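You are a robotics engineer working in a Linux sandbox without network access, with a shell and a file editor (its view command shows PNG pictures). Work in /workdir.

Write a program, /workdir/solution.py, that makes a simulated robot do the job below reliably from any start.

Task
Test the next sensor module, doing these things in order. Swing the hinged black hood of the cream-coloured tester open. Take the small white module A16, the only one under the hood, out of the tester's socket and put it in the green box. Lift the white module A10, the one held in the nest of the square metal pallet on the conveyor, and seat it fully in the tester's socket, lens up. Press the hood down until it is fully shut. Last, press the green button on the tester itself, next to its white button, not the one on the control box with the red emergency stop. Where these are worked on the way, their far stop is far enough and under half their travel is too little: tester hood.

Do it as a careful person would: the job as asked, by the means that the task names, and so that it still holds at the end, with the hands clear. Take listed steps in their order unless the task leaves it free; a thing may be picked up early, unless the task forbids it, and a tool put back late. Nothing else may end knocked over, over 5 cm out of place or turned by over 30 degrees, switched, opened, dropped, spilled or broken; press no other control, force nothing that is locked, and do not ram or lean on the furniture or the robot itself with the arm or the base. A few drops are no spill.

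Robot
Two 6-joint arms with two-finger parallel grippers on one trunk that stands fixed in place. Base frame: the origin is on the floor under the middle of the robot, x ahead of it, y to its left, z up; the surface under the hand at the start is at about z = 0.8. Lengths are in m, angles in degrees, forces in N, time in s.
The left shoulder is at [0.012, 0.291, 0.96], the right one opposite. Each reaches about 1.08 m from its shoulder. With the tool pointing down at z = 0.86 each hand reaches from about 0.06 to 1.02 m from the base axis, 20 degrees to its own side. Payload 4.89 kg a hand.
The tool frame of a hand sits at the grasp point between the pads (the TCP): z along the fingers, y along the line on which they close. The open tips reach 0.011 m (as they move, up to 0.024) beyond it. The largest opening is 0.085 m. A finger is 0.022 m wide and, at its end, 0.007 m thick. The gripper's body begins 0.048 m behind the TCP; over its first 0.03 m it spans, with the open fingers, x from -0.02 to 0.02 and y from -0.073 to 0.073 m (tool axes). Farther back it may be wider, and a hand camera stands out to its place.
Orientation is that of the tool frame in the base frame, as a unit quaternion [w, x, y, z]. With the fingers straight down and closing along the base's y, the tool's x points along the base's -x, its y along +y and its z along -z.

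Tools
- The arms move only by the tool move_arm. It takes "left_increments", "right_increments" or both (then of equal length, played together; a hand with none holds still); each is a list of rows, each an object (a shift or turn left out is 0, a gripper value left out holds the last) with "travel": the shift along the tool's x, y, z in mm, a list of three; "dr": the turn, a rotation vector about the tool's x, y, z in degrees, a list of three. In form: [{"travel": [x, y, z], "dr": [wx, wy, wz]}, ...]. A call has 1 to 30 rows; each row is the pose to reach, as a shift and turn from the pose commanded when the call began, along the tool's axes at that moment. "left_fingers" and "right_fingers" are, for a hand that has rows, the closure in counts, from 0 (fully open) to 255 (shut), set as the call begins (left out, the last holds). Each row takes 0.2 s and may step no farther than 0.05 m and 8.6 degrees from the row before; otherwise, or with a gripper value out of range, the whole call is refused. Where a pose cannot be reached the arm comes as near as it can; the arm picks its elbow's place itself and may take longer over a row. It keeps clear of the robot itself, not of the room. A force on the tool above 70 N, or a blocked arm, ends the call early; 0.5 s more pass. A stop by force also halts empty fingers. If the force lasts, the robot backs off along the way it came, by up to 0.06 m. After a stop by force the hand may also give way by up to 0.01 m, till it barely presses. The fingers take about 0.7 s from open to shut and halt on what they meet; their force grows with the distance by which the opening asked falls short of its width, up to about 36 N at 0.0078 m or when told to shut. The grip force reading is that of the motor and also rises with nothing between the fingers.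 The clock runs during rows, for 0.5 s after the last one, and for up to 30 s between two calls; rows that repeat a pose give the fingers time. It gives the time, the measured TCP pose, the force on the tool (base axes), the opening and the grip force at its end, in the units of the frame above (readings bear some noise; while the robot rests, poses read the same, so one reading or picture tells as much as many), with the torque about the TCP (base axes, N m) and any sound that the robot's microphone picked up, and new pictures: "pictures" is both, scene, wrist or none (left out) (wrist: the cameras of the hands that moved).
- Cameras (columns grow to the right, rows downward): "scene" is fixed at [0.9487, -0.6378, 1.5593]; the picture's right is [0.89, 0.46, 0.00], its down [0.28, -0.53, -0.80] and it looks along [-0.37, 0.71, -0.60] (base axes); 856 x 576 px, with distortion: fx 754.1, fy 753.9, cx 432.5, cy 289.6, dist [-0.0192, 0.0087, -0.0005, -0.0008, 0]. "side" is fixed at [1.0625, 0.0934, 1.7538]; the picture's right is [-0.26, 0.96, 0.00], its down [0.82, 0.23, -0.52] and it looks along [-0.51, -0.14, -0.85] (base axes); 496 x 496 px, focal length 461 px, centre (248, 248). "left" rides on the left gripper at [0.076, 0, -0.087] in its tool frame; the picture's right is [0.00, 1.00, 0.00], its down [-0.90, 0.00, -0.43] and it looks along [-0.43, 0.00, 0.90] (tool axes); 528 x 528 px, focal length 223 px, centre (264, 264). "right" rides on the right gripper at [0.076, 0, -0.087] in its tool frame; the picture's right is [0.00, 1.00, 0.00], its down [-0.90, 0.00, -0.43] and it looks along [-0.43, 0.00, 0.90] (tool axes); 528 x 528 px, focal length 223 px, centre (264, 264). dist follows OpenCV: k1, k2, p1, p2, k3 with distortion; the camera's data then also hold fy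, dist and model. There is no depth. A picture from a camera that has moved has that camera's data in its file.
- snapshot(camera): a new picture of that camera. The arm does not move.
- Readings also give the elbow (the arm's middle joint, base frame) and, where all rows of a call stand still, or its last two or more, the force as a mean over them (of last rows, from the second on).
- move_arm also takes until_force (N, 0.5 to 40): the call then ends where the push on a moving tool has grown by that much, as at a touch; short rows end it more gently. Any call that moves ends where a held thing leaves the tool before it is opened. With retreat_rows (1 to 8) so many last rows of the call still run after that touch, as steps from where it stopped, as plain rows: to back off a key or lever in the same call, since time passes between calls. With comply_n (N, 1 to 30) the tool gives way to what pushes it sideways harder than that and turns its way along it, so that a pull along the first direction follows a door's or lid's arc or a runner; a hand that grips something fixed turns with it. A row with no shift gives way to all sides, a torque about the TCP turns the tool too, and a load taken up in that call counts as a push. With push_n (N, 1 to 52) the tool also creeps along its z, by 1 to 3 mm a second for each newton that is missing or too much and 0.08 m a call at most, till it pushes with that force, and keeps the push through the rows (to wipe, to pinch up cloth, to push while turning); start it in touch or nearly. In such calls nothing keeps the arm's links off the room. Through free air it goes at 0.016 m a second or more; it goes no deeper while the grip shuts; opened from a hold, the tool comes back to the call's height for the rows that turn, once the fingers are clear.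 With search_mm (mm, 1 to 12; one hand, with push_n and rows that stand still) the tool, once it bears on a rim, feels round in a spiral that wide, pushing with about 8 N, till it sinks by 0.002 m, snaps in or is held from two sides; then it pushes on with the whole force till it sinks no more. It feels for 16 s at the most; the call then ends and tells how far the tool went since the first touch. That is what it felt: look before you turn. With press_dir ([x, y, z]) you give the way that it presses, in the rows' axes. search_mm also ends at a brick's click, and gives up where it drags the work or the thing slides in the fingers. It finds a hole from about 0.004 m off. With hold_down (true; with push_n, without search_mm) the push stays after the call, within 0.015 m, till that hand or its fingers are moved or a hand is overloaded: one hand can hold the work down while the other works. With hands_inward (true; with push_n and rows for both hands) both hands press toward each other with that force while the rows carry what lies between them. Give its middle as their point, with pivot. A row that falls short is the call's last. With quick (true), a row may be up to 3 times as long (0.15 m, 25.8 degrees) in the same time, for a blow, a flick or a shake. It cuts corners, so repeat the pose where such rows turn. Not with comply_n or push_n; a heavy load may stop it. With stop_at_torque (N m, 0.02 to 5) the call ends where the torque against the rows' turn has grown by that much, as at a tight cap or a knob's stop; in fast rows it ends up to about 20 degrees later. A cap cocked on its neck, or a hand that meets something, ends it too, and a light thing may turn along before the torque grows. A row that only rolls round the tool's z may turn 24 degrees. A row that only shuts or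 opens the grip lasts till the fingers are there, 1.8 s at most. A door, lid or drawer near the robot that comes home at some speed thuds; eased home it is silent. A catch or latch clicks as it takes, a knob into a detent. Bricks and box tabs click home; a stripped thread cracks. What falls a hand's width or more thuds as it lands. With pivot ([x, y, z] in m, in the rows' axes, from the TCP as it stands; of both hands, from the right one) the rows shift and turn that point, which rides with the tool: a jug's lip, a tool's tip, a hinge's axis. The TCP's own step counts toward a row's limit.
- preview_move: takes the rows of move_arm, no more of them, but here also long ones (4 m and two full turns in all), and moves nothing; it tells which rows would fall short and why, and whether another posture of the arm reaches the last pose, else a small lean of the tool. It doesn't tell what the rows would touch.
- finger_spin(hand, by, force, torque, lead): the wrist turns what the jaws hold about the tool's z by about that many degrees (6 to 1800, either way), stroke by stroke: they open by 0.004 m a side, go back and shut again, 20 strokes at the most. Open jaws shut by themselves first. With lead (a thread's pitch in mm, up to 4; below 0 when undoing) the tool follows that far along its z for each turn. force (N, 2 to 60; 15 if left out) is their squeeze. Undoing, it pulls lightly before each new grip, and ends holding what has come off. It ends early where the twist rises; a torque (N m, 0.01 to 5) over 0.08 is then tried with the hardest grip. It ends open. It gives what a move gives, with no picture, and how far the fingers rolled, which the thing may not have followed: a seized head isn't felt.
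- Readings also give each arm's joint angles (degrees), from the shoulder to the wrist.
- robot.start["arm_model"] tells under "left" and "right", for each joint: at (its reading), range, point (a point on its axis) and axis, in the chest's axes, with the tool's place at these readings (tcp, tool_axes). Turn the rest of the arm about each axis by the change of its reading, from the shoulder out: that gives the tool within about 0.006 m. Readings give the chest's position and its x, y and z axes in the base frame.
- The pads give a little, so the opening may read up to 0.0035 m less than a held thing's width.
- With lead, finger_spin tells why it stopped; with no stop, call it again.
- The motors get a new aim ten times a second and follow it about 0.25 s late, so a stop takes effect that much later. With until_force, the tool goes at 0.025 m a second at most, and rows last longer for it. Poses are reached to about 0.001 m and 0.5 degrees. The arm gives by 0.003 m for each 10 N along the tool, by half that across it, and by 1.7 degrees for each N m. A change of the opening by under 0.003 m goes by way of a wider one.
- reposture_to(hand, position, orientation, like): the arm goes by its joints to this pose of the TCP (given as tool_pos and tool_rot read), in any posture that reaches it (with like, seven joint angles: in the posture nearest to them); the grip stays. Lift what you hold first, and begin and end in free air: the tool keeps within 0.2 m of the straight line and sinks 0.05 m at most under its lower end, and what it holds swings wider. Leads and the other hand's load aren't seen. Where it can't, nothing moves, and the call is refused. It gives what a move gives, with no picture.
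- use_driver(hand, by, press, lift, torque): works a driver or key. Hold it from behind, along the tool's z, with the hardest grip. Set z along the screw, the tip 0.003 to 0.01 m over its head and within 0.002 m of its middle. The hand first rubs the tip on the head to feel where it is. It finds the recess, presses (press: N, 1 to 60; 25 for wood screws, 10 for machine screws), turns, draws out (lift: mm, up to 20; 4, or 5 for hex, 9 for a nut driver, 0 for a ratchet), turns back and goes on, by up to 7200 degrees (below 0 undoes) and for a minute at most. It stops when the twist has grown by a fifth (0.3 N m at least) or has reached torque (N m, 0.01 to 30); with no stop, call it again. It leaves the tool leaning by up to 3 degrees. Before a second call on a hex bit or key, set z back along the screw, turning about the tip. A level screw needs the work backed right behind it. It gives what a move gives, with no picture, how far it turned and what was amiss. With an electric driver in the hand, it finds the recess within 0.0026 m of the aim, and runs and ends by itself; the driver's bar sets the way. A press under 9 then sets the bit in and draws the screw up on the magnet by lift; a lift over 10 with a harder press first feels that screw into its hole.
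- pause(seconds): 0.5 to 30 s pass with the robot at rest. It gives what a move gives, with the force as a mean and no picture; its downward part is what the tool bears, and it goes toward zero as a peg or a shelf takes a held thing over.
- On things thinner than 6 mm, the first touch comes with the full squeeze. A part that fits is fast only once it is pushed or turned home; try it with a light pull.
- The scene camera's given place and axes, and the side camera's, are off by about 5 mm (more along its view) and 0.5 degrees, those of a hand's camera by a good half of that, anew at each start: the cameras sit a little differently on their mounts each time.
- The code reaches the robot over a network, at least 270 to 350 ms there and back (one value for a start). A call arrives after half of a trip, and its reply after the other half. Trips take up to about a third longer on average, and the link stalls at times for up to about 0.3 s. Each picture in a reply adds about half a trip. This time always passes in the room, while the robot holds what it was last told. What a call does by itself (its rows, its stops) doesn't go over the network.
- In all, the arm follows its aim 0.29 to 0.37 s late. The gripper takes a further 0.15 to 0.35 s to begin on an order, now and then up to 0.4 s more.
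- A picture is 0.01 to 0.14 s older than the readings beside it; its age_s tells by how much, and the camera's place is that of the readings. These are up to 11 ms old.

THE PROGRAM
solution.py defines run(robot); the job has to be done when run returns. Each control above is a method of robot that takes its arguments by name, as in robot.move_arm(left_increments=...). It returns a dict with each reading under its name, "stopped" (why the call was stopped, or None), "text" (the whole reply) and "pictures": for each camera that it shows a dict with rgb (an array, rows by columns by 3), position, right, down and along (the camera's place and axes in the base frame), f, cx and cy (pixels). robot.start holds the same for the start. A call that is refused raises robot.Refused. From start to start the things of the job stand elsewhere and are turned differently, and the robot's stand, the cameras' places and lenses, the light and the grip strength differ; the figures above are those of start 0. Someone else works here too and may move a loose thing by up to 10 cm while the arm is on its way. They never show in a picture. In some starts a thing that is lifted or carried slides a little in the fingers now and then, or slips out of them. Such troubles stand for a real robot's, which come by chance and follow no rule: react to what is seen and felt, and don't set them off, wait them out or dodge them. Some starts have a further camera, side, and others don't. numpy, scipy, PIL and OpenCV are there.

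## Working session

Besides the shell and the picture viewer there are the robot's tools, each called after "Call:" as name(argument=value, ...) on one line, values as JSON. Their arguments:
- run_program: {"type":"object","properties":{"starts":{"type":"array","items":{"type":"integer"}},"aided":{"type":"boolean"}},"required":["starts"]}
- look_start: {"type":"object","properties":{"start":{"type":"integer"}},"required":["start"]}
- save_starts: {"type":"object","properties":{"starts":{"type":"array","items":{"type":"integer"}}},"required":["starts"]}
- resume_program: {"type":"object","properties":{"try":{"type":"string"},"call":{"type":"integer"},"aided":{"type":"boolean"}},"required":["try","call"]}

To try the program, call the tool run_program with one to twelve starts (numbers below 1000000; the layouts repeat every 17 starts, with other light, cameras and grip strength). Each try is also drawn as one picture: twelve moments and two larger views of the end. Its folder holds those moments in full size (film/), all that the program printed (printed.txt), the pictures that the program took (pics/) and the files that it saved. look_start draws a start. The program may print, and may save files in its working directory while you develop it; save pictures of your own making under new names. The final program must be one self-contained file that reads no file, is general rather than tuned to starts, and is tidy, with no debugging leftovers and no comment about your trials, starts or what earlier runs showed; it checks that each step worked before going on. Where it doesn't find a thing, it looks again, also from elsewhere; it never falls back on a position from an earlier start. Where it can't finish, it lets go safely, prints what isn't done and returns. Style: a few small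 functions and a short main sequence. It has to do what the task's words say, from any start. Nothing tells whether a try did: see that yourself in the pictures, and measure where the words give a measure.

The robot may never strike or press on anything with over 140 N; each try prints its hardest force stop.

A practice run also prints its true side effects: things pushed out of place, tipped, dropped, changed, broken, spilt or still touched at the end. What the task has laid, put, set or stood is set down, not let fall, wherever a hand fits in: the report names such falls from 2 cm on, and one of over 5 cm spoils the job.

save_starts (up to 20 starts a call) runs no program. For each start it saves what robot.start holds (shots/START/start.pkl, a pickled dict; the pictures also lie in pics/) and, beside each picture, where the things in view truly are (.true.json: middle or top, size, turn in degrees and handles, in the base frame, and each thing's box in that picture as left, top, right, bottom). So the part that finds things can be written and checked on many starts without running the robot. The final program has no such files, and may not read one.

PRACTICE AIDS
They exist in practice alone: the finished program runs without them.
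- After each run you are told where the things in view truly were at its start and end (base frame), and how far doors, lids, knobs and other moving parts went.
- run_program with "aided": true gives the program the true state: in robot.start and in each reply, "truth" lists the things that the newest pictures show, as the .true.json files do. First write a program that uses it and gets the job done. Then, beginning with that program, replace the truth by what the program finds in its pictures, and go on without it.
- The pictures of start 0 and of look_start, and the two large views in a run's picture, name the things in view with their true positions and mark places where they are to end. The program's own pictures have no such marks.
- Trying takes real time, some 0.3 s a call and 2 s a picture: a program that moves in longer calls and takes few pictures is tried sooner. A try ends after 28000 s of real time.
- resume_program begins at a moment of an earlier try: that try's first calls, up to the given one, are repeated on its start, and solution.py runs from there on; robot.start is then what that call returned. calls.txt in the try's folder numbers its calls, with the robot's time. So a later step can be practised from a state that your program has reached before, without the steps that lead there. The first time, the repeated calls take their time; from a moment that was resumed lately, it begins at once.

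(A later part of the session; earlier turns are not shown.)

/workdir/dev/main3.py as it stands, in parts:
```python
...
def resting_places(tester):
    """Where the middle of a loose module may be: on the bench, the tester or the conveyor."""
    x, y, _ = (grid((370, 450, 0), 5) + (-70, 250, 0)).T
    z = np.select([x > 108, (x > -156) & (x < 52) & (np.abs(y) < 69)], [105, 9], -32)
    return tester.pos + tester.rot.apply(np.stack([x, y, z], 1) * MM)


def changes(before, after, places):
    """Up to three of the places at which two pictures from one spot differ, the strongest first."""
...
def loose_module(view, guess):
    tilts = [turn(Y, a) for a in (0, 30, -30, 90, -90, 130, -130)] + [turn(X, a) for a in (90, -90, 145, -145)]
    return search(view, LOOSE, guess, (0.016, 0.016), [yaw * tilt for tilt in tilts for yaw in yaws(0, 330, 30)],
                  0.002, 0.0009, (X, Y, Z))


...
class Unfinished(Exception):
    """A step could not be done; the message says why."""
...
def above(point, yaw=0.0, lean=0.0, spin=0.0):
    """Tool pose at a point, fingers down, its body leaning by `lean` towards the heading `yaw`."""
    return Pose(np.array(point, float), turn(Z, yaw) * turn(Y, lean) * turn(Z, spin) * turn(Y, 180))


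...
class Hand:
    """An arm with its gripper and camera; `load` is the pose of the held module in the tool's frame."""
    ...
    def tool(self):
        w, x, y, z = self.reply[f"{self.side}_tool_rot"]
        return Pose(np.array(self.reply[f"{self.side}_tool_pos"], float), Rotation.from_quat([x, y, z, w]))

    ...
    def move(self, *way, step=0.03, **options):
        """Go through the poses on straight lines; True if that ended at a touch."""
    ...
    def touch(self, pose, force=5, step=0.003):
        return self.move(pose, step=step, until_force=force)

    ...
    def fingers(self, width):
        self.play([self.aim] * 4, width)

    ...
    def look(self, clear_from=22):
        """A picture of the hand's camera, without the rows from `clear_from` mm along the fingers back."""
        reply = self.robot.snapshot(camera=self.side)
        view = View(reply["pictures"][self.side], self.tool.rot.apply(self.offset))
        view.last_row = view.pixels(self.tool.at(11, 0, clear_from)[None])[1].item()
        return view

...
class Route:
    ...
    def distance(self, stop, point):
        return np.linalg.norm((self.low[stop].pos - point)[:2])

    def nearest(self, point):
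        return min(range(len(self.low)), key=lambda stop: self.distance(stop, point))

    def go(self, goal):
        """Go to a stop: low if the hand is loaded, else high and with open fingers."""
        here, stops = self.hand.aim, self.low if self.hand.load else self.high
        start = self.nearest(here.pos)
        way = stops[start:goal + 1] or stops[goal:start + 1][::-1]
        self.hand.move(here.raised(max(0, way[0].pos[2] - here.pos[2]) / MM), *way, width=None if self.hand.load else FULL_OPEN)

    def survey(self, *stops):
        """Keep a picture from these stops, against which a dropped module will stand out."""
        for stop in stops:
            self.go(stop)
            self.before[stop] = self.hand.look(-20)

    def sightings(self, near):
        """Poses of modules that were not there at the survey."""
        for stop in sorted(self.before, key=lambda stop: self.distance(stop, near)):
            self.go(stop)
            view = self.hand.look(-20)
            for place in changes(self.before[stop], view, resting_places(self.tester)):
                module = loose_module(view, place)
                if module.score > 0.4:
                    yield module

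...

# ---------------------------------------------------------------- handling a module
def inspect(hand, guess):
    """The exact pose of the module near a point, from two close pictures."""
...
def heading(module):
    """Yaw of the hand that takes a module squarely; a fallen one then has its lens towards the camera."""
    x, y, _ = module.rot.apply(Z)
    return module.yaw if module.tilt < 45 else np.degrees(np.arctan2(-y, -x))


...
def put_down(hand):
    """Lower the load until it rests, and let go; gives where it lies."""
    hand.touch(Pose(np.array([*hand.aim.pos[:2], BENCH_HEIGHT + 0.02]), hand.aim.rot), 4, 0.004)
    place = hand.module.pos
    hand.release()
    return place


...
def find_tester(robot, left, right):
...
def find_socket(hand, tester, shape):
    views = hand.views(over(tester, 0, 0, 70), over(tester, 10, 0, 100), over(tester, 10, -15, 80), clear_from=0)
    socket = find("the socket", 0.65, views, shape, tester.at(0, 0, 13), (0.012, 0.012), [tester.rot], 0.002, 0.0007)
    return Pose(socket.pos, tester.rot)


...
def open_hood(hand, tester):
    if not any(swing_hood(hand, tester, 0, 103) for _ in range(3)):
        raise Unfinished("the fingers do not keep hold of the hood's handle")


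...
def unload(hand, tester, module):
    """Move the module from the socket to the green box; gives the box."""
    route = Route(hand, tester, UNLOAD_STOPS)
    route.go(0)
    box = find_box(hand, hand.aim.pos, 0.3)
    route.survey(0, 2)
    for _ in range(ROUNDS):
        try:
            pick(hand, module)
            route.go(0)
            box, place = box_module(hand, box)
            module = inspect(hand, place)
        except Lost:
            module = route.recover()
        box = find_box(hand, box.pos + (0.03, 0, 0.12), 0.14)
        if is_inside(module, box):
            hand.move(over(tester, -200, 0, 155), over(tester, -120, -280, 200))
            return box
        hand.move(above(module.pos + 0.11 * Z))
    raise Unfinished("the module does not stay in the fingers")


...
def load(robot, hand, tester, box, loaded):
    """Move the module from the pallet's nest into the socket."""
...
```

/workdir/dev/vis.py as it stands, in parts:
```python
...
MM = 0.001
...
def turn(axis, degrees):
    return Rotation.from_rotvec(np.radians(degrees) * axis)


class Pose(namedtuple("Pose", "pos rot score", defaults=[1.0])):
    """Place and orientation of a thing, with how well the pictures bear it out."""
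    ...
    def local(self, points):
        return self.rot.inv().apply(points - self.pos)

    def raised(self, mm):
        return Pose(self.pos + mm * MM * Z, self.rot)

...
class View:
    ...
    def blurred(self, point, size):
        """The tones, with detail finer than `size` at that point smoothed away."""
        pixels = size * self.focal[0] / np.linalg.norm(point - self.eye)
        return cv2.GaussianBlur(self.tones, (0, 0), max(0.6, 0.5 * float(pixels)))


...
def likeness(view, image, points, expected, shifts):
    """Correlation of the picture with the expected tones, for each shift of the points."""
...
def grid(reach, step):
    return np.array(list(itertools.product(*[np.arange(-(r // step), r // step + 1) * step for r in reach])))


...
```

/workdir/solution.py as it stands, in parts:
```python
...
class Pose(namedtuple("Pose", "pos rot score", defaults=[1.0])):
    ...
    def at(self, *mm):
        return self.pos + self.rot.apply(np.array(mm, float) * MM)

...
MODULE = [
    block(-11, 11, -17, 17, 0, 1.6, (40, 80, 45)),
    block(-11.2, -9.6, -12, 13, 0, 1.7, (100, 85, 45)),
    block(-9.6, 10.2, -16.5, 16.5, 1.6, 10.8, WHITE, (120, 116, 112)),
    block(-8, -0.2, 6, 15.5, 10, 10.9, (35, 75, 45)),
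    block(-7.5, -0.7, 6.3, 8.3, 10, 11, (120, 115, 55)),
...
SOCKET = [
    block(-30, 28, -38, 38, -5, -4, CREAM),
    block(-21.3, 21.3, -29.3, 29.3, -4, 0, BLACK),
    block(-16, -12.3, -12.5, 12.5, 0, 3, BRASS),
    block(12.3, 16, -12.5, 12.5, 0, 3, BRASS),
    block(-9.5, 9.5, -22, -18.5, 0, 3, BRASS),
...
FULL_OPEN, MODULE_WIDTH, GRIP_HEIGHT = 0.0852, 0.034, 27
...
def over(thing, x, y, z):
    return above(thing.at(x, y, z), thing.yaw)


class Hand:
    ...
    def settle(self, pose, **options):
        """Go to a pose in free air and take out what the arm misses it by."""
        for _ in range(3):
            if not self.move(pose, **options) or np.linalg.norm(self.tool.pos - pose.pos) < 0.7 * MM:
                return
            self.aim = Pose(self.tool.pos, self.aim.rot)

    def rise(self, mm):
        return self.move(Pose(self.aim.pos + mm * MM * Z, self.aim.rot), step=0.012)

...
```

```bash
cd /workdir/dev; python3 - <<'E'
s=open('main3.py').read()
old=s[s.index('    def sightings(self, near):'):s.index('# ---------------------------------------------------------------- handling a module')]
new='''    def sightings(self, last_place):
        """Where a lost module may be: still at its last place, or where things have changed since the survey."""
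        near = self.hand.aim.pos
        if np.linalg.norm((near - last_place)[:2]) < 0.05:
            yield last_place
        for stop in sorted(self.before, key=lambda stop: self.distance(stop, near)):
            self.go(stop)
            view = self.hand.look(-20)
            for place in changes(self.before[stop], view, resting_places(self.tester)):
                module = loose_module(view, place)
                x, y, _ = self.tester.local(module.pos) / MM
                behind_post = self.hand.side == "left" and -200 < x < 130 and 40 < y < 460
                if module.score > 0.4 and not behind_post:
                    self.go(self.nearest(module.pos))
                    yield module.pos

    def recover(self, last_place):
        """Find the module that the hand has lost."""
        if self.hand.load and self.hand.opening > 0.005:
            last_place = put_down(self.hand)
        self.hand.load = None
        for place in self.sightings(last_place):
            with contextlib.suppress(Lost):
                return inspect(self.hand, place)
        raise Unfinished("the module is lost, or lies where the arm cannot get at it")


'''
s=s.replace(old,new).replace('route.recover()','route.recover(module.pos)')
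open('main3.py','w').write(s)
E
cat > dbg.py <<'E'


import pickle as _pk, zlib as _zl
_N = [0]
_FORCE = dict(left=FORCE_LEFT, right=FORCE_RIGHT)
_RNG = [None]
def note(*a):
    with open("log.txt", "a") as f: print(*a, file=f)
def _mods(reply):
    return [t for t in reply.get("truth", []) if t["name"] == "sensor module" and not (abs(t["centre"][2] - 0.819) < 0.0015 and t["tilt"] == 0 and abs(t["yaw"] + 90) < 4 and t["centre"][0] > 0.5)]
def _boxes(reply):
    return [(t["centre"], t["yaw"]) for t in reply.get("truth", []) if t["name"] == "green pass box"]
_play, _search, _run = Hand.play, search, run
def _lplay(h, poses, width=None, **o):
    try:
        return _play(h, poses, width, **o)
    finally:
        r = h.reply; aim = poses[-1]
        note("t=%.1f" % r["clock"], h.side[0], aim.pos.round(4), "err", ((h.tool.pos - aim.pos) / MM).round(1), np.degrees((h.tool.rot * aim.rot.inv()).as_rotvec()).round(1),
             "F", r[h.side + "_ft_force"], "w", h.opening, r.get("heard", ""), (r["stopped"] or "")[:160].replace("the force on the tool changed by as much as was asked", "TOUCH").split(";")[0])
def _dplay(h, poses, width=None, **o):
    rng = _RNG[0]
    if h.load and _FORCE[h.side] > 0 and "until_force" not in o and width is None and abs(h.opening - 0.034) < 0.002:
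        last = h.aim.pos
        for i, p in enumerate(poses):
            d = np.linalg.norm((p.pos - last)[:2]); last = p.pos
            if rng.random() < d / (0.6 if h.side == "left" else 0.25) and p.pos[2] < MAXZ and p.tilt > 175:
                _FORCE[h.side] -= 1
                _lplay(h, poses[:i + 1] + [p])
                load, h.load = h.load, None
                lean = rng.choice([0, 25, 40]) if p.pos[0] < 0.42 else rng.choice([0, 20]); q = above(p.raised(8).pos, rng.uniform(-90, 90) if p.pos[0] < 0.38 else rng.uniform(-30, 30), 0)
                q = Pose(q.pos, turn(Y, lean) * q.rot)
                note("FORCED DROP", p.pos.round(3), lean)
                h.move(q); h.fingers(0.05); h.move(p.raised(8)); h.fingers(0)
                h.load = load
                raise Lost
    return _lplay(h, poses, width, **o)
Hand.play = _dplay
def search(view, shape, *a):
    p = _search(view, shape, *a)
    name = [k for k, v in globals().items() if isinstance(v, list) and k.isupper() and len(v) == len(shape) and all(x is y for x, y in zip(v, shape))]
    note("  FIT", name, p.pos.round(4), "yaw %.1f tilt %.0f" % (p.yaw, p.tilt), "score %.2f" % p.score, "from", np.round(a[0], 3))
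    return p
def _trace(name, show=lambda r: r, owner=None):
    f = getattr(owner, name) if owner else globals()[name]
    def g(*a, **k):
        note(">", name)
        try: r = f(*a, **k)
        except Exception as e:
            note("<", name, "raised", repr(e)); raise
        note("<", name, show(r)); return r
    setattr(owner, name, g) if owner else globals().__setitem__(name, g)
_pose = lambda p: "%s yaw %.1f tilt %.1f head %.0f score %.2f" % (p.pos.round(4), p.yaw, p.tilt, heading(p), p.score)
_trace("inspect", _pose)
for _n in ("pick", "put_down", "set_straight", "seat", "swing_hood", "press", "carry_to_tester"): _trace(_n)
_trace("recover", _pose, Route)
_sl = Hand.sight_load
def _dsl(h, d):
    r = _sl(h, d); note("  LOAD", d.round(1), (h.load.pos / MM).round(1), "shift %.1f" % (r / MM)); return r
Hand.sight_load = _dsl
def shows(view, word):
    points, expected = word
    s = likeness(view, view.blurred(points[0], 0.0015), points, expected, grid((3, 3, 0), 0.5) * MM).max()
    note("shows %.2f" % s); return s > 0.8
class _Spy:
    def __init__(s, robot): s._r = robot; s.hands = {}
    def __getattr__(s, k): return getattr(s._r, k)
    def snapshot(s, camera):
        reply = s._r.snapshot(camera=camera); h = s.hands.get(camera); pic = reply["pictures"][camera]
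        e = dict(side=camera, pic={**pic, "rgb": cv2.imencode(".png", pic["rgb"])[1].tobytes()}, truth=reply.get("truth"))
        if h:
            e.update(offset=h.offset, tool=(h.tool.pos, h.tool.rot.as_quat()), w=h.opening)
            near = [t for t in _mods(reply) if np.linalg.norm(t["centre"] - h.tool.pos) < 0.4]
            note("  LOOK", _N[0], [((h.tool.local(np.array(t["centre"])) / MM).round(1).tolist(), t["centre"], t["yaw"], t["tilt"]) for t in near], _boxes(reply))
        with open("look%02d.pkl" % _N[0], "wb") as f: _pk.dump(e, f)
        _N[0] += 1
        return reply
_init = Hand.__init__
def _dinit(h, robot, side, *a):
    _init(h, robot, side, *a); robot.hands[side] = h; note(side, "camera", (h.offset / MM).round(1))
Hand.__init__ = _dinit
def run(robot):
    _RNG[0] = np.random.default_rng(_zl.crc32(robot.start["pictures"]["scene"]["rgb"].tobytes()))
    _run(_Spy(robot))
E
cat > mk.sh <<'E'
#!/bin/bash
# usage: mk.sh [forced left] [forced right] [max z]
cd /workdir/dev
{ cat vis.py main3.py; sed "s/FORCE_LEFT/${1:-0}/; s/FORCE_RIGHT/${2:-0}/; s/MAXZ/${3:-0.93}/" dbg.py; } > ../solution.py
python3 -c "import sys; sys.path.insert(0,'/workdir'); import solution" && echo built
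E
chmod +x mk.sh; ./mk.sh 0 0; python3 -m pyflakes ../solution.py 2>&1 | head
```

```text
built
python3.13: No module named pyflakes
```

Call:
run_program(starts=[0,7], aided=true)

```text
start 0: the program ran to its end; ended at 722 s after 320 calls; force stops 0; side effects: none; picture: runs/009_start0/film.png
truly, at the start (base frame, m): tester hood middle [0.668, -0.105, 0.868], turned to -0.0 degrees (shut 0.0, open 105.0); green pass box middle [0.39, -0.015, 0.817], turned -10.0 degrees; sensor module middle [0.889, 0.268, 0.963], turned -90.0 degrees; tester socket top [0.672, -0.105, 0.844], turned -90.0 degrees; test button middle [0.542, -0.155, 0.843], slid to -0.0 (shut 0.0, open 0.003); emergency stop button middle [0.56, -0.372, 0.881], slid to 0.0 (shut 0.0, open 0.007); feed button middle [0.544, -0.305, 0.855], slid to -0.0 (shut 0.0, open 0.003); return button middle [0.544, -0.252, 0.855], slid to -0.0 (shut 0.0, open 0.003); nest switch middle [0.595, -0.25, 0.861], turned to 0.0 degrees (shut 0.0, open 90.0); main switch middle [0.65, -0.372, 0.862], turned to 90.0 degrees (shut 0.0, open 90.0); store button middle [0.542, -0.122, 0.843], slid to -0.0 (shut 0.0, open 0.003); sensor module middle [0.567, 0.131, 0.819], turned -89.0 degrees; sensor module middle [0.568, 0.077, 0.819], turned -89.0 degrees; sensor module middle [0.569, 0.023, 0.819], turned -89.0 degrees; trim dial middle [0.55, -0.068, 0.849], turned to 0.0 degrees (shut -90.0, open 90.0); sensor module middle [0.621, 0.133, 0.819], turned -89.0 degrees
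truly, at the end (base frame, m): tester hood middle [0.746, -0.105, 0.879], turned to 105.0 degrees (shut 0.0, open 105.0); sensor module middle [0.391, -0.014, 0.818], turned -90.0 degrees; green pass box middle [0.39, -0.015, 0.817], turned -10.0 degrees; sensor module middle [0.622, -0.107, 0.854], turned -90.0 degrees; tester socket top [0.672, -0.105, 0.844], turned -90.0 degrees; test button middle [0.542, -0.155, 0.843], slid to -0.0 (shut 0.0, open 0.003); trim dial middle [0.55, -0.068, 0.849], turned to 0.0 degrees (shut -90.0, open 90.0); store button middle [0.542, -0.122, 0.843], slid to -0.0 (shut 0.0, open 0.003); sensor module middle [0.569, 0.023, 0.819], turned -89.0 degrees; nest switch middle [0.595, -0.25, 0.861], turned to 0.0 degrees (shut 0.0, open 90.0); emergency stop button middle [0.56, -0.372, 0.881], slid to 0.0 (shut 0.0, open 0.007); sensor module middle [0.568, 0.077, 0.819], turned -89.0 degrees; return button middle [0.544, -0.252, 0.855], slid to -0.0 (shut 0.0, open 0.003); black module tray middle [0.595, 0.078, 0.807], turned -89.0 degrees; feed button middle [0.544, -0.305, 0.855], slid to -0.0 (shut 0.0, open 0.003); main switch middle [0.65, -0.372, 0.862], turned to 90.0 degrees (shut 0.0, open 90.0)
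truly, parts that move: tester hood turns from 0 (shut) to 105 (open) degrees: -0 at the start, -0 to 105 on the way, 105 at the end; test button slides from 0 (shut) to 3 (open) mm: -0 at the start, -0 to -0 on the way, -0 at the end; emergency stop button slides from 0 (shut) to 7 (open) mm: 0 at the start, 0 to 0 on the way, 0 at the end; feed button slides from 0 (shut) to 3 (open) mm: -0 at the start, -0 to -0 on the way, -0 at the end; return button slides from 0 (shut) to 3 (open) mm: -0 at the start, -0 to -0 on the way, -0 at the end; nest switch turns from 0 (shut) to 90 (open) degrees: 0 at the start, 0 to 0 on the way, 0 at the end; main switch turns from 0 (shut) to 90 (open) degrees: 90 at the start, 90 to 90 on the way, 90 at the end; store button slides from 0 (shut) to 3 (open) mm: -0 at the start, -0 to -0 on the way, -0 at the end
Stopped: the module does not come to sit in the socket. Not done: seat A10, shut the hood, press the green button.

start 7: the program ran to its end; ended at 134 s after 56 calls; force stops 1, the hardest at 82 N; side effects: none; picture: runs/009_start7/film.png
truly, at the start (base frame, m): tester hood middle [0.618, -0.005, 0.868], turned to -0.0 degrees (shut 0.0, open 105.0); green pass box middle [0.273, 0.058, 0.817], turned -109.0 degrees; sensor module middle [0.839, 0.368, 0.963], turned -90.0 degrees; tester socket top [0.622, -0.005, 0.844], turned -90.0 degrees; test button middle [0.492, -0.055, 0.843], slid to -0.0 (shut 0.0, open 0.003); nest switch middle [0.545, -0.15, 0.861], turned to 0.0 degrees (shut 0.0, open 90.0); emergency stop button middle [0.51, -0.272, 0.881], slid to 0.0 (shut 0.0, open 0.007); return button middle [0.494, -0.152, 0.855], slid to -0.0 (shut 0.0, open 0.003); feed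 button middle [0.494, -0.205, 0.855], slid to -0.0 (shut 0.0, open 0.003); main switch middle [0.6, -0.272, 0.862], turned to 90.0 degrees (shut 0.0, open 90.0); store button middle [0.492, -0.022, 0.843], slid to -0.0 (shut 0.0, open 0.003); trim dial middle [0.5, 0.032, 0.849], turned to 0.0 degrees (shut -90.0, open 90.0); sensor module middle [0.517, 0.231, 0.819], turned -88.0 degrees; sensor module middle [0.518, 0.177, 0.819], turned -88.0 degrees; sensor module middle [0.519, 0.123, 0.819], turned -88.0 degrees; sensor module middle [0.571, 0.233, 0.819], turned -88.0 degrees
truly, at the end (base frame, m): tester hood middle [0.696, -0.005, 0.879], turned to 105.0 degrees (shut 0.0, open 105.0); sensor module middle [0.622, -0.005, 0.858], turned -88.0 degrees; green pass box middle [0.273, 0.058, 0.817], turned -109.0 degrees; sensor module middle [0.839, 0.368, 0.963], turned -90.0 degrees; tester socket top [0.622, -0.005, 0.844], turned -90.0 degrees; test button middle [0.492, -0.055, 0.843], slid to -0.0 (shut 0.0, open 0.003); nest switch middle [0.545, -0.15, 0.861], turned to 0.0 degrees (shut 0.0, open 90.0); store button middle [0.492, -0.022, 0.843], slid to -0.0 (shut 0.0, open 0.003); trim dial middle [0.5, 0.032, 0.849], turned to 0.0 degrees (shut -90.0, open 90.0); return button middle [0.494, -0.152, 0.855], slid to -0.0 (shut 0.0, open 0.003); sensor module middle [0.519, 0.123, 0.819], turned -88.0 degrees; feed button middle [0.494, -0.205, 0.855], slid to -0.0 (shut 0.0, open 0.003); main switch middle [0.6, -0.272, 0.862], turned to 90.0 degrees (shut 0.0, open 90.0); black module tray middle [0.545, 0.178, 0.807], turned -88.0 degrees; sensor module middle [0.518, 0.177, 0.819], turned -88.0 degrees; emergency stop button middle [0.51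, -0.272, 0.881], slid to 0.0 (shut 0.0, open 0.007)
truly, parts that move: tester hood turns from 0 (shut) to 105 (open) degrees: -0 at the start, -0 to 105 on the way, 105 at the end; test button slides from 0 (shut) to 3 (open) mm: -0 at the start, -0 to -0 on the way, -0 at the end; nest switch turns from 0 (shut) to 90 (open) degrees: 0 at the start, 0 to 0 on the way, 0 at the end; emergency stop button slides from 0 (shut) to 7 (open) mm: 0 at the start, 0 to 0 on the way, 0 at the end; return button slides from 0 (shut) to 3 (open) mm: -0 at the start, -0 to -0 on the way, -0 at the end; feed button slides from 0 (shut) to 3 (open) mm: -0 at the start, -0 to -0 on the way, -0 at the end; main switch turns from 0 (shut) to 90 (open) degrees: 90 at the start, 90 to 90 on the way, 90 at the end; store button slides from 0 (shut) to 3 (open) mm: -0 at the start, -0 to -0 on the way, -0 at the end
Stopped: stopped in row 3 (right hand): the force on the tool passed its limit at 82 N (the readings are from after the stop); the commanded pose is now the measured one. Not done: put A16 in the green box, seat A10, shut the hood, press the green button.
```

```bash
cd /workdir; sed -n '18,200p' runs/009_start7/log.txt | cut -c1-170
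```

```text
t=37.5 r [ 0.6221 -0.0051  0.914 ] err [ 1.6  0.6 -0. ] [-0.   0.1 -0. ] F [-0.2, -0.2, -0.4] w 0.0181  
  LOOK 2 [([1.6, -0.5, 56.0], [0.622, -0.005, 0.858], -90.0, 0)] [([0.273, 0.058, 0.817], -109.0)]
  FIT [] [ 0.6225 -0.0049  0.857 ] yaw 0.2 tilt 0 score 0.85 from [ 0.622 -0.005  0.857]
  LOOK 3 [([1.6, -0.5, 56.0], [0.622, -0.005, 0.858], -90.0, 0)] [([0.273, 0.058, 0.817], -109.0)]
t=43.8 r [0.4021 0.0244 0.999 ] err [-1.9  0.8 -0. ] [ 0.2 -0.2 -0. ] F [1.0, -0.2, 0.0] w 0.0854  
t=45.4 r [0.4021 0.0244 0.999 ] err [-1.8  0.8 -0. ] [ 0.2 -0.2  0.1] F [-0.5, -0.8, -0.1] w 0.0854  
  LOOK 4 [([-221.1, -31.2, 141.8], [0.622, -0.005, 0.858], -90.0, 0)] [([0.273, 0.058, 0.817], -109.0)]
  FIT ['BOX'] [0.2746 0.0579 0.8   ] yaw -108.7 tilt 0 score 0.82 from [0.402 0.024 0.8  ]
t=48.3 r [0.4021 0.0244 0.999 ] err [-1.  -0.   0.1] [ 0.1 -0.2 -0. ] F [-0.4, 0.1, 0.2] w 0.0854  
  LOOK 5 [([-220.3, -30.1, 141.9], [0.622, -0.005, 0.858], -90.0, 0)] [([0.273, 0.058, 0.817], -109.0)]
t=52.4 r [ 0.6221 -0.0051  0.999 ] err [ 0.2  1.  -0.9] [ 0.1 -0.1 -0. ] F [-0.1, -0.5, -1.8] w 0.0854  
  LOOK 6 [([0.6, -1.2, 140.1], [0.622, -0.005, 0.858], -90.0, 0)] [([0.273, 0.058, 0.817], -109.0)]
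> pick
t=55.0 r [ 0.6225 -0.0049  0.9059] err [-0.3  0.1  1.4] [ 0.1  0.  -0. ] F [0.2, 0.3, 0.3] w 0.0466  
t=56.5 r [ 0.6225 -0.0049  0.9059] err [ 1.2  0.6 -0.3] [ 0.1  0.  -0. ] F [-0.2, 0.0, -1.3] w 0.0466  
t=58.0 r [ 0.6225 -0.0049  0.9059] err [-0.1  0.4 -0.2] [ 0.1  0.  -0. ] F [0.7, -0.3, -0.9] w 0.0466  
t=61.0 r [ 0.6225 -0.0049  0.8709] err [-2.  -0.7 -1.5] [ 0.1  0.  -0. ] F [0.4, 0.0, -0.5] w 0.0466  
t=63.2 r [ 0.6225 -0.0049  0.8709] err [-2.  -0.2 -1.4] [ 0.2  0.  -0. ] F [-0.6, 0.2, 0.1] w 0.0413  
t=65.1 r [ 0.6225 -0.0049  0.8709] err [-1.9 -0.2 -1.5] [ 0.2  0.  -0. ] F [-0.1, -0.6, -0.3] w 0.0461  
t=67.3 r [ 0.6225 -0.0049  0.9109] err [-2.  -1.2 -0.6] [ 0.2  0.  -0. ] F [0.3, 0.1, 0.3] w 0.0461  
t=71.2 r [ 0.6225 -0.0049  0.9059] err [-2.2 -1.2 -0.9] [ 0.1 -0.1 -0.1] F [-0.6, 0.7, -0.2] w 0.032  
t=72.8 r [ 0.6225 -0.0049  0.9059] err [0.7 0.7 0.5] [ 0.1 -0.1 -0.1] F [-0.4, 0.0, -0.3] w 0.032  
t=74.3 r [ 0.6225 -0.0049  0.9059] err [ 0.1 -0.  -0.7] [ 0.1 -0.1 -0.3] F [0.6, 0.5, -0.5] w 0.032  
t=77.0 r [ 0.6225 -0.0049  0.8709] err [-0.4 -0.1  2.1] [ 0.1 -0.1 -0.1] F [0.3, -0.1, 0.2] w 0.032  stopped in row 10 (right hand): TOUCH
t=79.2 r [ 0.6221 -0.005   0.913 ] err [-0.9  0.3 -0.7] [ 0.   0.  -0.2] F [0.9, -0.5, -0.5] w 0.032  
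t=85.8 r [ 0.6225 -0.0049  0.9059] err [-0.7  0.3  0.2] [-0.2 -0.  -0.3] F [0.1, 0.2, 0.6] w 0.032  
t=87.3 r [ 0.6225 -0.0049  0.9059] err [ 0.3 -0.2  0.1] [-0.2 -0.  -0.1] F [-0.3, 0.8, 0.7] w 0.032  
t=90.0 r [ 0.6225 -0.0049  0.8709] err [-0.   0.6  3.6] [ 0.  -0.2 -0.1] F [0.2, 0.7, 0.1] w 0.032  stopped in row 9 (right hand): TOUCH
t=92.2 r [ 0.6225 -0.0043  0.9145] err [-1.4  0.8  1.7] [-0.2  0.2 -0. ] F [0.1, 0.3, -0.4] w 0.032  
< pick raised Lost()
> recover
> inspect
t=96.1 r [ 0.6225 -0.0049  0.927 ] err [-0.4 -0.2  1.1] [-0.3  0.  -0. ] F [-0.5, 0.2, -0.9] w 0.0851  
t=97.7 r [ 0.6225 -0.0049  0.927 ] err [-0.4 -0.2  1.1] [-0.2  0.  -0. ] F [-1.0, -0.2, 0.1] w 0.0851  
  LOOK 7 [([0.1, 0.4, 70.1], [0.622, -0.005, 0.858], -90.0, 0)] [([0.273, 0.058, 0.817], -109.0)]
  FIT ['LOOSE'] [ 0.6315 -0.0223  0.857 ] yaw 158.9 tilt 117 score 0.48 from [ 0.623 -0.005  0.857]
t=100.8 r [ 0.5865 -0.0223  0.927 ] err [-0.7  0.1 -0.6] [-0.2  0.  -0.1] F [-0.8, -0.7, -1.4] w 0.0851  
  LOOK 8 [([-36.2, 17.5, 68.3], [0.622, -0.005, 0.858], -90.0, 0)] [([0.273, 0.058, 0.817], -109.0)]
  FIT ['LOOSE'] [ 0.6389 -0.0054  0.857 ] yaw 100.4 tilt 135 score 0.48 from [ 0.631 -0.022  0.857]
< inspect [ 0.6422 -0.023   0.8358] yaw 163.3 tilt 126.9 head 150 score 0.46
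< recover [ 0.6422 -0.023   0.8358] yaw 163.3 tilt 126.9 head 150 score 0.46
t=106.6 r [0.3046 0.0579 0.92  ] err [ 3.9  1.3 -0.7] [ 0.   0.2 -0.1] F [0.1, 0.0, -1.0] w 0.0851  
  LOOK 9 [] [([0.273, 0.058, 0.817], -109.0)]
  FIT ['BOX'] [0.2741 0.0582 0.8   ] yaw 71.6 tilt 0 score 0.83 from [0.305 0.058 0.8  ]
t=111.4 r [ 0.6422 -0.023   0.9458] err [-0.2 -1.1 -1.8] [ 0.   0.2 -0.1] F [0.6, -0.2, 0.4] w 0.0851  
> pick
t=113.7 r [ 0.6422 -0.023   0.8866] err [-0.9  0.2  5.2] [ 0.6 -0.4  0.3] F [-6.3, -0.5, 8.1] w 0.0465  
t=115.3 r [ 0.6422 -0.023   0.8866] err [-0.2 -0.3  4.2] [ 1.1 -1.5  0.5] F [-10.2, 0.0, 15.8] w 0.0466  
t=116.8 r [ 0.6422 -0.023   0.8866] err [-0.3  0.3  3.2] [ 1.6 -2.1  0.5] F [-9.7, -2.3, 23.5] w 0.0466  
t=118.1 r [ 0.6422 -0.023   0.8516] err [-0.1  0.6 37.5] [ 2.1 -2.7  0.6] F [-1.3, 0.0, 0.5] w 0.0462  stopped in row 2 (right hand): TOUCH
t=120.3 r [ 0.6421 -0.0224  0.9291] err [ 2.5 -0.6  0.3] [-0.3  0.3 -0.1] F [-0.2, -0.7, 0.1] w 0.0462  
t=124.2 r [ 0.6422 -0.023   0.8866] err [-4.3 -9.3  7.3] [ 0.1 -1.4 -3.5] F [-27.9, -33.4, 18.7] w 0.0385  
t=125.4 r [ 0.6422 -0.023   0.8866] err [-3.5 -7.7  7.6] [ 0.7 -2.3 -5.5] F [-4.7, -2.6, 4.5] w 0.0385  stopped in row 3 (right hand): the force on the tool passed its li
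< pick raised Unfinished('stopped in row 3 (right hand): the force on the tool passed its limit at 82 N (the readings are from after the stop); the commanded pose is now 
t=127.2 l [0.3004 0.5125 1.084 ] err [-0.6  1.   1.2] [-0.   0.  -0.2] F [0.5, -0.3, 0.5] w 0.0851  
t=129.3 l [0.3004 0.5125 1.129 ] err [-0.5  1.2 -0.1] [-0.   0.  -0.2] F [0.2, -0.2, -0.4] w 0.0851  
t=131.8 r [ 0.6387 -0.0307  0.8942] err [-2.4  0.2 -0.1] [-0.5  0.4  1.1] F [-4.9, 1.3, 0.2] w 0.0476  
t=134.0 r [ 0.6387 -0.0307  0.9392] err [ 1.5  1.2 -1.9] [-0.6  1.1  1. ] F [0.5, 0.5, -0.1] w 0.0484  
```

```bash
cd /workdir; grep -v '^t=' runs/009_start0/log.txt | grep -v LOOK | cut -c1-130 | sed -n '1,130p'
```

```text
left camera [-2.5  1.8  3.6]
right camera [-0.8 -2.4  0.6]
  FIT ['SHUT_TESTER'] [ 0.676  -0.1155  0.844 ] yaw -0.0 tilt 0 score 0.76 from [ 0.62  -0.05   0.844]
  FIT ['SHUT_TESTER'] [ 0.6725 -0.1056  0.844 ] yaw -0.3 tilt 0 score 0.88 from [ 0.676 -0.116  0.844]
> swing_hood
< swing_hood True
  FIT [] [ 0.6729 -0.1052  0.857 ] yaw 0.0 tilt 0 score 0.86 from [ 0.673 -0.106  0.857]
  FIT ['BOX'] [ 0.3917 -0.0148  0.8   ] yaw -10.5 tilt 0 score 0.86 from [ 0.453 -0.075  0.8  ]
> pick
  LOAD [-1.  0. -0.] [-0.1 -0.  14.4] shift 0.5
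< pick None
> recover
  FIT ['LOOSE'] [ 0.5946 -0.0885  0.853 ] yaw 59.4 tilt 149 score 0.44 from [ 0.613 -0.105  0.853]
> inspect
  FIT ['LOOSE'] [ 0.6114 -0.1056  0.853 ] yaw -1.4 tilt 3 score 0.72 from [ 0.595 -0.089  0.853]
  FIT ['LOOSE'] [ 0.611  -0.1053  0.853 ] yaw -2.4 tilt 12 score 0.66 from [ 0.611 -0.106  0.853]
< inspect [ 0.6106 -0.1054  0.8535] yaw -2.8 tilt 10.5 head -3 score 0.67
< recover [ 0.6106 -0.1054  0.8535] yaw -2.8 tilt 10.5 head -3 score 0.67
  FIT ['BOX'] [ 0.391  -0.0146  0.8   ] yaw -10.4 tilt 0 score 0.87 from [ 0.422 -0.015  0.8  ]
> pick
  LOAD [-1.  0. -0.] [-0.4 -0.  12.8] shift 0.2
< pick None
  FIT ['BOX'] [ 0.3915 -0.0153  0.8   ] yaw -10.8 tilt 0 score 0.88 from [ 0.391 -0.015  0.8  ]
> put_down
< put_down [ 0.39103158 -0.01412775  0.81731839]
> inspect
  FIT ['LOOSE'] [ 0.4042 -0.0152  0.8173] yaw -87.6 tilt 156 score 0.54 from [ 0.391 -0.014  0.817]
  FIT ['LOOSE'] [ 0.4079 -0.0144  0.8173] yaw -82.3 tilt 169 score 0.63 from [ 0.404 -0.015  0.817]
< inspect [ 0.4056 -0.0147  0.8198] yaw -85.7 tilt 165.6 head 9 score 0.58
  FIT ['BOX'] [ 0.3907 -0.0148  0.8   ] yaw -10.4 tilt 0 score 0.79 from [ 0.422 -0.015  0.8  ]
  FIT ['SOCKET'] [ 0.6723 -0.1046  0.857 ] yaw 0.2 tilt 0 score 0.92 from [ 0.673 -0.106  0.857]
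  FIT ['PALLET'] [0.8925 0.256  0.962 ] yaw 0.9 tilt 0 score 0.78 from [0.935 0.313 0.962]
  FIT ['NEST'] [0.8901 0.2682 0.962 ] yaw 0.4 tilt 0 score 0.62 from [0.892 0.256 0.962]
> pick
  LOAD [-1.  0. -0.] [-2.5  0.  14.7] shift 0.6
< pick None
> carry_to_tester
  LOAD [0. 0. 1.] [-2.5 -0.  15. ] shift 0.3
  LOAD [0. 0. 1.] [-2.5 -0.  15.1] shift 0.1
  LOAD [0. 0. 1.] [-2.5 -0.  18.2] shift 3.1
< carry_to_tester False
> put_down
< put_down [ 0.62274084 -0.10678696  0.85306214]
> inspect
  FIT ['LOOSE'] [ 0.6215 -0.106   0.8531] yaw -3.3 tilt 15 score 0.57 from [ 0.623 -0.107  0.853]
  FIT ['LOOSE'] [ 0.6291 -0.124   0.8531] yaw -133.1 tilt 139 score 0.48 from [ 0.621 -0.106  0.853]
< inspect raised Lost()
> recover
  FIT ['LOOSE'] [ 0.623  -0.1062  0.853 ] yaw 0.1 tilt 3 score 0.69 from [ 0.628 -0.11   0.853]
> inspect
  FIT ['LOOSE'] [ 0.6213 -0.1062  0.853 ] yaw -1.0 tilt 13 score 0.58 from [ 0.623 -0.106  0.853]
  FIT ['LOOSE'] [ 0.6288 -0.124   0.853 ] yaw -136.5 tilt 139 score 0.47 from [ 0.621 -0.106  0.853]
< inspect raised Lost()
  FIT ['LOOSE'] [ 0.6423 -0.0775  0.853 ] yaw 45.9 tilt 123 score 0.42 from [ 0.633 -0.07   0.853]
> inspect
  FIT ['LOOSE'] [ 0.6622 -0.0753  0.853 ] yaw 92.6 tilt 134 score 0.52 from [ 0.642 -0.077  0.853]
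  FIT ['LOOSE'] [ 0.6592 -0.075   0.853 ] yaw 93.5 tilt 136 score 0.52 from [ 0.662 -0.075  0.853]
< inspect [ 0.6667 -0.0755  0.846 ] yaw 91.6 tilt 132.8 head -117 score 0.52
< recover [ 0.6667 -0.0755  0.846 ] yaw 91.6 tilt 132.8 head -117 score 0.52
> pick
< pick raised Lost()
> recover
> inspect
  FIT ['LOOSE'] [ 0.6514 -0.0741  0.846 ] yaw -0.3 tilt 124 score 0.44 from [ 0.667 -0.075  0.846]
  FIT ['LOOSE'] [ 0.6629 -0.0758  0.846 ] yaw -85.8 tilt 139 score 0.54 from [ 0.651 -0.074  0.846]
< inspect [ 0.6692 -0.077   0.8373] yaw -90.2 tilt 141.8 head -109 score 0.52
< recover [ 0.6692 -0.077   0.8373] yaw -90.2 tilt 141.8 head -109 score 0.52
> pick
< pick raised Lost()
> recover
> inspect
  FIT ['LOOSE'] [ 0.6472 -0.0836  0.8373] yaw 104.6 tilt 130 score 0.48 from [ 0.669 -0.077  0.837]
  FIT ['LOOSE'] [ 0.6613 -0.0737  0.8373] yaw 42.5 tilt 126 score 0.57 from [ 0.647 -0.084  0.837]
< inspect [ 0.6624 -0.0748  0.8289] yaw 14.0 tilt 126.7 head -83 score 0.49
< recover [ 0.6624 -0.0748  0.8289] yaw 14.0 tilt 126.7 head -83 score 0.49
> pick
< pick raised Lost()
> recover
> inspect
  FIT ['LOOSE'] [ 0.6549 -0.0782  0.8289] yaw 20.3 tilt 133 score 0.48 from [ 0.662 -0.075  0.829]
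  FIT ['LOOSE'] [ 0.6683 -0.0756  0.8289] yaw 39.5 tilt 130 score 0.59 from [ 0.655 -0.078  0.829]
< inspect [ 0.6589 -0.075   0.8335] yaw 17.1 tilt 130.4 head -78 score 0.49
< recover [ 0.6589 -0.075   0.8335] yaw 17.1 tilt 130.4 head -78 score 0.49
> pick
< pick raised Lost()
> recover
> inspect
  FIT ['LOOSE'] [ 0.6547 -0.0757  0.8335] yaw 17.0 tilt 131 score 0.46 from [ 0.659 -0.075  0.834]
  FIT ['LOOSE'] [ 0.6721 -0.0783  0.8335] yaw -86.7 tilt 147 score 0.57 from [ 0.655 -0.076  0.834]
< inspect [ 0.6689 -0.0782  0.8378] yaw -89.1 tilt 145.7 head -115 score 0.53
< recover [ 0.6689 -0.0782  0.8378] yaw -89.1 tilt 145.7 head -115 score 0.53
> pick
< pick raised Lost()
> recover
> inspect
  FIT ['LOOSE'] [ 0.6515 -0.0757  0.8378] yaw 18.9 tilt 130 score 0.47 from [ 0.669 -0.078  0.838]
  FIT ['LOOSE'] [ 0.6668 -0.0783  0.8378] yaw 95.3 tilt 151 score 0.57 from [ 0.651 -0.076  0.838]
< inspect [ 0.6696 -0.0781  0.835 ] yaw 89.4 tilt 146.7 head -109 score 0.52
< recover [ 0.6696 -0.0781  0.835 ] yaw 89.4 tilt 146.7 head -109 score 0.52
> pick
< pick raised Lost()
> recover
> inspect
  FIT ['LOOSE'] [ 0.6581 -0.075   0.835 ] yaw 14.8 tilt 128 score 0.50 from [ 0.67  -0.078  0.835]
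  FIT ['LOOSE'] [ 0.6717 -0.0781  0.835 ] yaw -85.4 tilt 145 score 0.56 from [ 0.658 -0.075  0.835]
< inspect [ 0.6699 -0.0772  0.836 ] yaw -90.4 tilt 141.6 head -108 score 0.52
< recover [ 0.6699 -0.0772  0.836 ] yaw -90.4 tilt 141.6 head -108 score 0.52
> pick
< pick raised Lost()
> recover
> inspect
  FIT ['LOOSE'] [ 0.6583 -0.0742  0.836 ] yaw 15.5 tilt 127 score 0.49 from [ 0.67  -0.077  0.836]
  FIT ['LOOSE'] [ 0.6695 -0.0784  0.836 ] yaw 93.5 tilt 148 score 0.56 from [ 0.658 -0.074  0.836]
< inspect [ 0.6699 -0.0783  0.8352] yaw 89.7 tilt 146.8 head -111 score 0.52
< recover [ 0.6699 -0.0783  0.8352] yaw 89.7 tilt 146.8 head -111 score 0.52
> pick
< pick raised Lost()
> recover
> inspect
  FIT ['LOOSE'] [ 0.6553 -0.0753  0.8352] yaw 17.4 tilt 129 score 0.49 from [ 0.67  -0.078  0.835]
  FIT ['LOOSE'] [ 0.6698 -0.0783  0.8352] yaw 92.8 tilt 147 score 0.55 from [ 0.655 -0.075  0.835]
< inspect [ 0.6699 -0.0781  0.8347] yaw 89.0 tilt 145.7 head -111 score 0.51
< recover [ 0.6699 -0.0781  0.8347] yaw 89.0 tilt 145.7 head -111 score 0.51
> pick
< pick raised Lost()
> recover
> inspect
  FIT ['LOOSE'] [ 0.6485 -0.0815  0.8347] yaw 102.3 tilt 130 score 0.47 from [ 0.67  -0.078  0.835]
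  FIT ['LOOSE'] [ 0.6634 -0.0743  0.8347] yaw 40.7 tilt 128 score 0.58 from [ 0.649 -0.081  0.835]
< inspect [ 0.6601 -0.0743  0.8332] yaw 21.6 tilt 128.1 head -80 score 0.49
```

```bash
cd /workdir/dev; cat > gather.py <<'E'


def _gather(robot):
    rng = _RNG[0]
    left, right = Hand(robot, "left"), Hand(robot, "right")
    tester = find_tester(robot, left, right)
    open_hood(right, tester)
    tested = find_socket(right, tester, SOCKET + MODULE)
    hand = right
    vant = [over(tester, -290, 80, 155), over(tester, -52, 0, 155)]
    hand.move(vant[0], width=FULL_OPEN); note("BEFORE", _N[0]); hand.look()
    hand.move(vant[1]); note("BEFORE", _N[0]); hand.look()
    known = []
    def truth():
        r = robot._r.snapshot(camera="right")
        return [t for t in r["truth"] if t["name"] == "sensor module"], [t for t in r["truth"] if t["name"] == "green pass box"]
    hand.move(over(tester, -20, 100, 200)); known += [t["centre"] for t in truth()[0] if t["centre"][2] < 0.83]
    hand.move(vant[0]); ms, box = truth(); known += [t["centre"] for t in ms if t["centre"][2] < 0.83]; box = np.array(box[0]["centre"])
    hand.move(vant[1])
    grip, width = above(tested.at(0, 0, 14.3)), 0.034
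    for k in range(9):
        hand.move(grip.raised(60), width=width + 0.012)
        hand.settle(grip.raised(13), until_force=6)
        hand.touch(grip); hand.fingers(0)
        if not 0.009 < hand.opening < 0.036:
            note("GRIP FAILED"); hand.fingers(0.05); hand.rise(60); break
        hand.rise(60)
        kind = rng.choice(["bench", "bench", "box", "panel", "tray"], p=[.25, .2, .15, .3, .1])
        lean = rng.choice([0, 20, 40])
        if kind == "bench": p = tester.at(rng.uniform(-320, -240), rng.uniform(150, 220), rng.uniform(25, 50))
        if kind == "box": p = box + [rng.uniform(-.02, .02), rng.uniform(-.02, .02), 0.065]
        if kind == "panel": p = tester.at(rng.uniform(-120, -20), rng.uniform(-20, 30), 55); lean = min(lean, 20)
        if kind == "tray": p = tester.at(rng.uniform(-90, -50), rng.uniform(110, 150), 45); lean = 0
        hand.move(above([*hand.aim.pos[:2], 0.93]), above([*p[:2], 0.93]))
        q = above(p, rng.uniform(-90, 90) if kind in ("bench", "box") else rng.uniform(-35, 35))
        hand.move(Pose(q.pos, turn(Y, lean if kind != "panel" else -lean) * q.rot)); hand.fingers(0.05); hand.move(above([*p[:2], 0.95]), width=FULL_OPEN)
        found = None
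        for v in vant:
            hand.move(v); note("AFTER", kind, _N[0]); hand.look()
            for t in truth()[0]:
                if t["centre"][2] < 0.9 and all(np.linalg.norm(np.subtract(t["centre"], c)) > 0.008 for c in known): found = t
        if not found:
            note("NOT FOUND"); break
        c = np.array(found["centre"])
        x, y, _ = tester.local(c) / MM
        if x > 15 or y > 240 or c[2] < 0.79 or y < -200:
            note("OUT", found); break
        note("CLOSE", _N[0], found)
        hand.move(above([*c[:2], 0.97]))
        g = c + [*rng.uniform(-.006, .006, 2), 0]
        hand.move(above(g + (0, 0, 0.07))); hand.look()
        hand.move(above(c + (-0.045, 0, 0.07))); hand.look()
        if x < -20: hand.move(above(c + (0.04, 0, 0.06))); hand.look()
        low, top = found["foot_top_z"]
        grip, width = above([*c[:2], low + (0.0275 if found["tilt"] < 10 else 0.030)], (found["yaw"] + 180) % 180 - 90), 0.036
def run(robot):
    _RNG[0] = np.random.default_rng(_zl.crc32(robot.start["pictures"]["scene"]["rgb"].tobytes()))
    try: _gather(_Spy(robot))
    except Unfinished as e: print("stopped", e)
E
./mk.sh 0 0; cat gather.py >> ../solution.py
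```

```text
built
```

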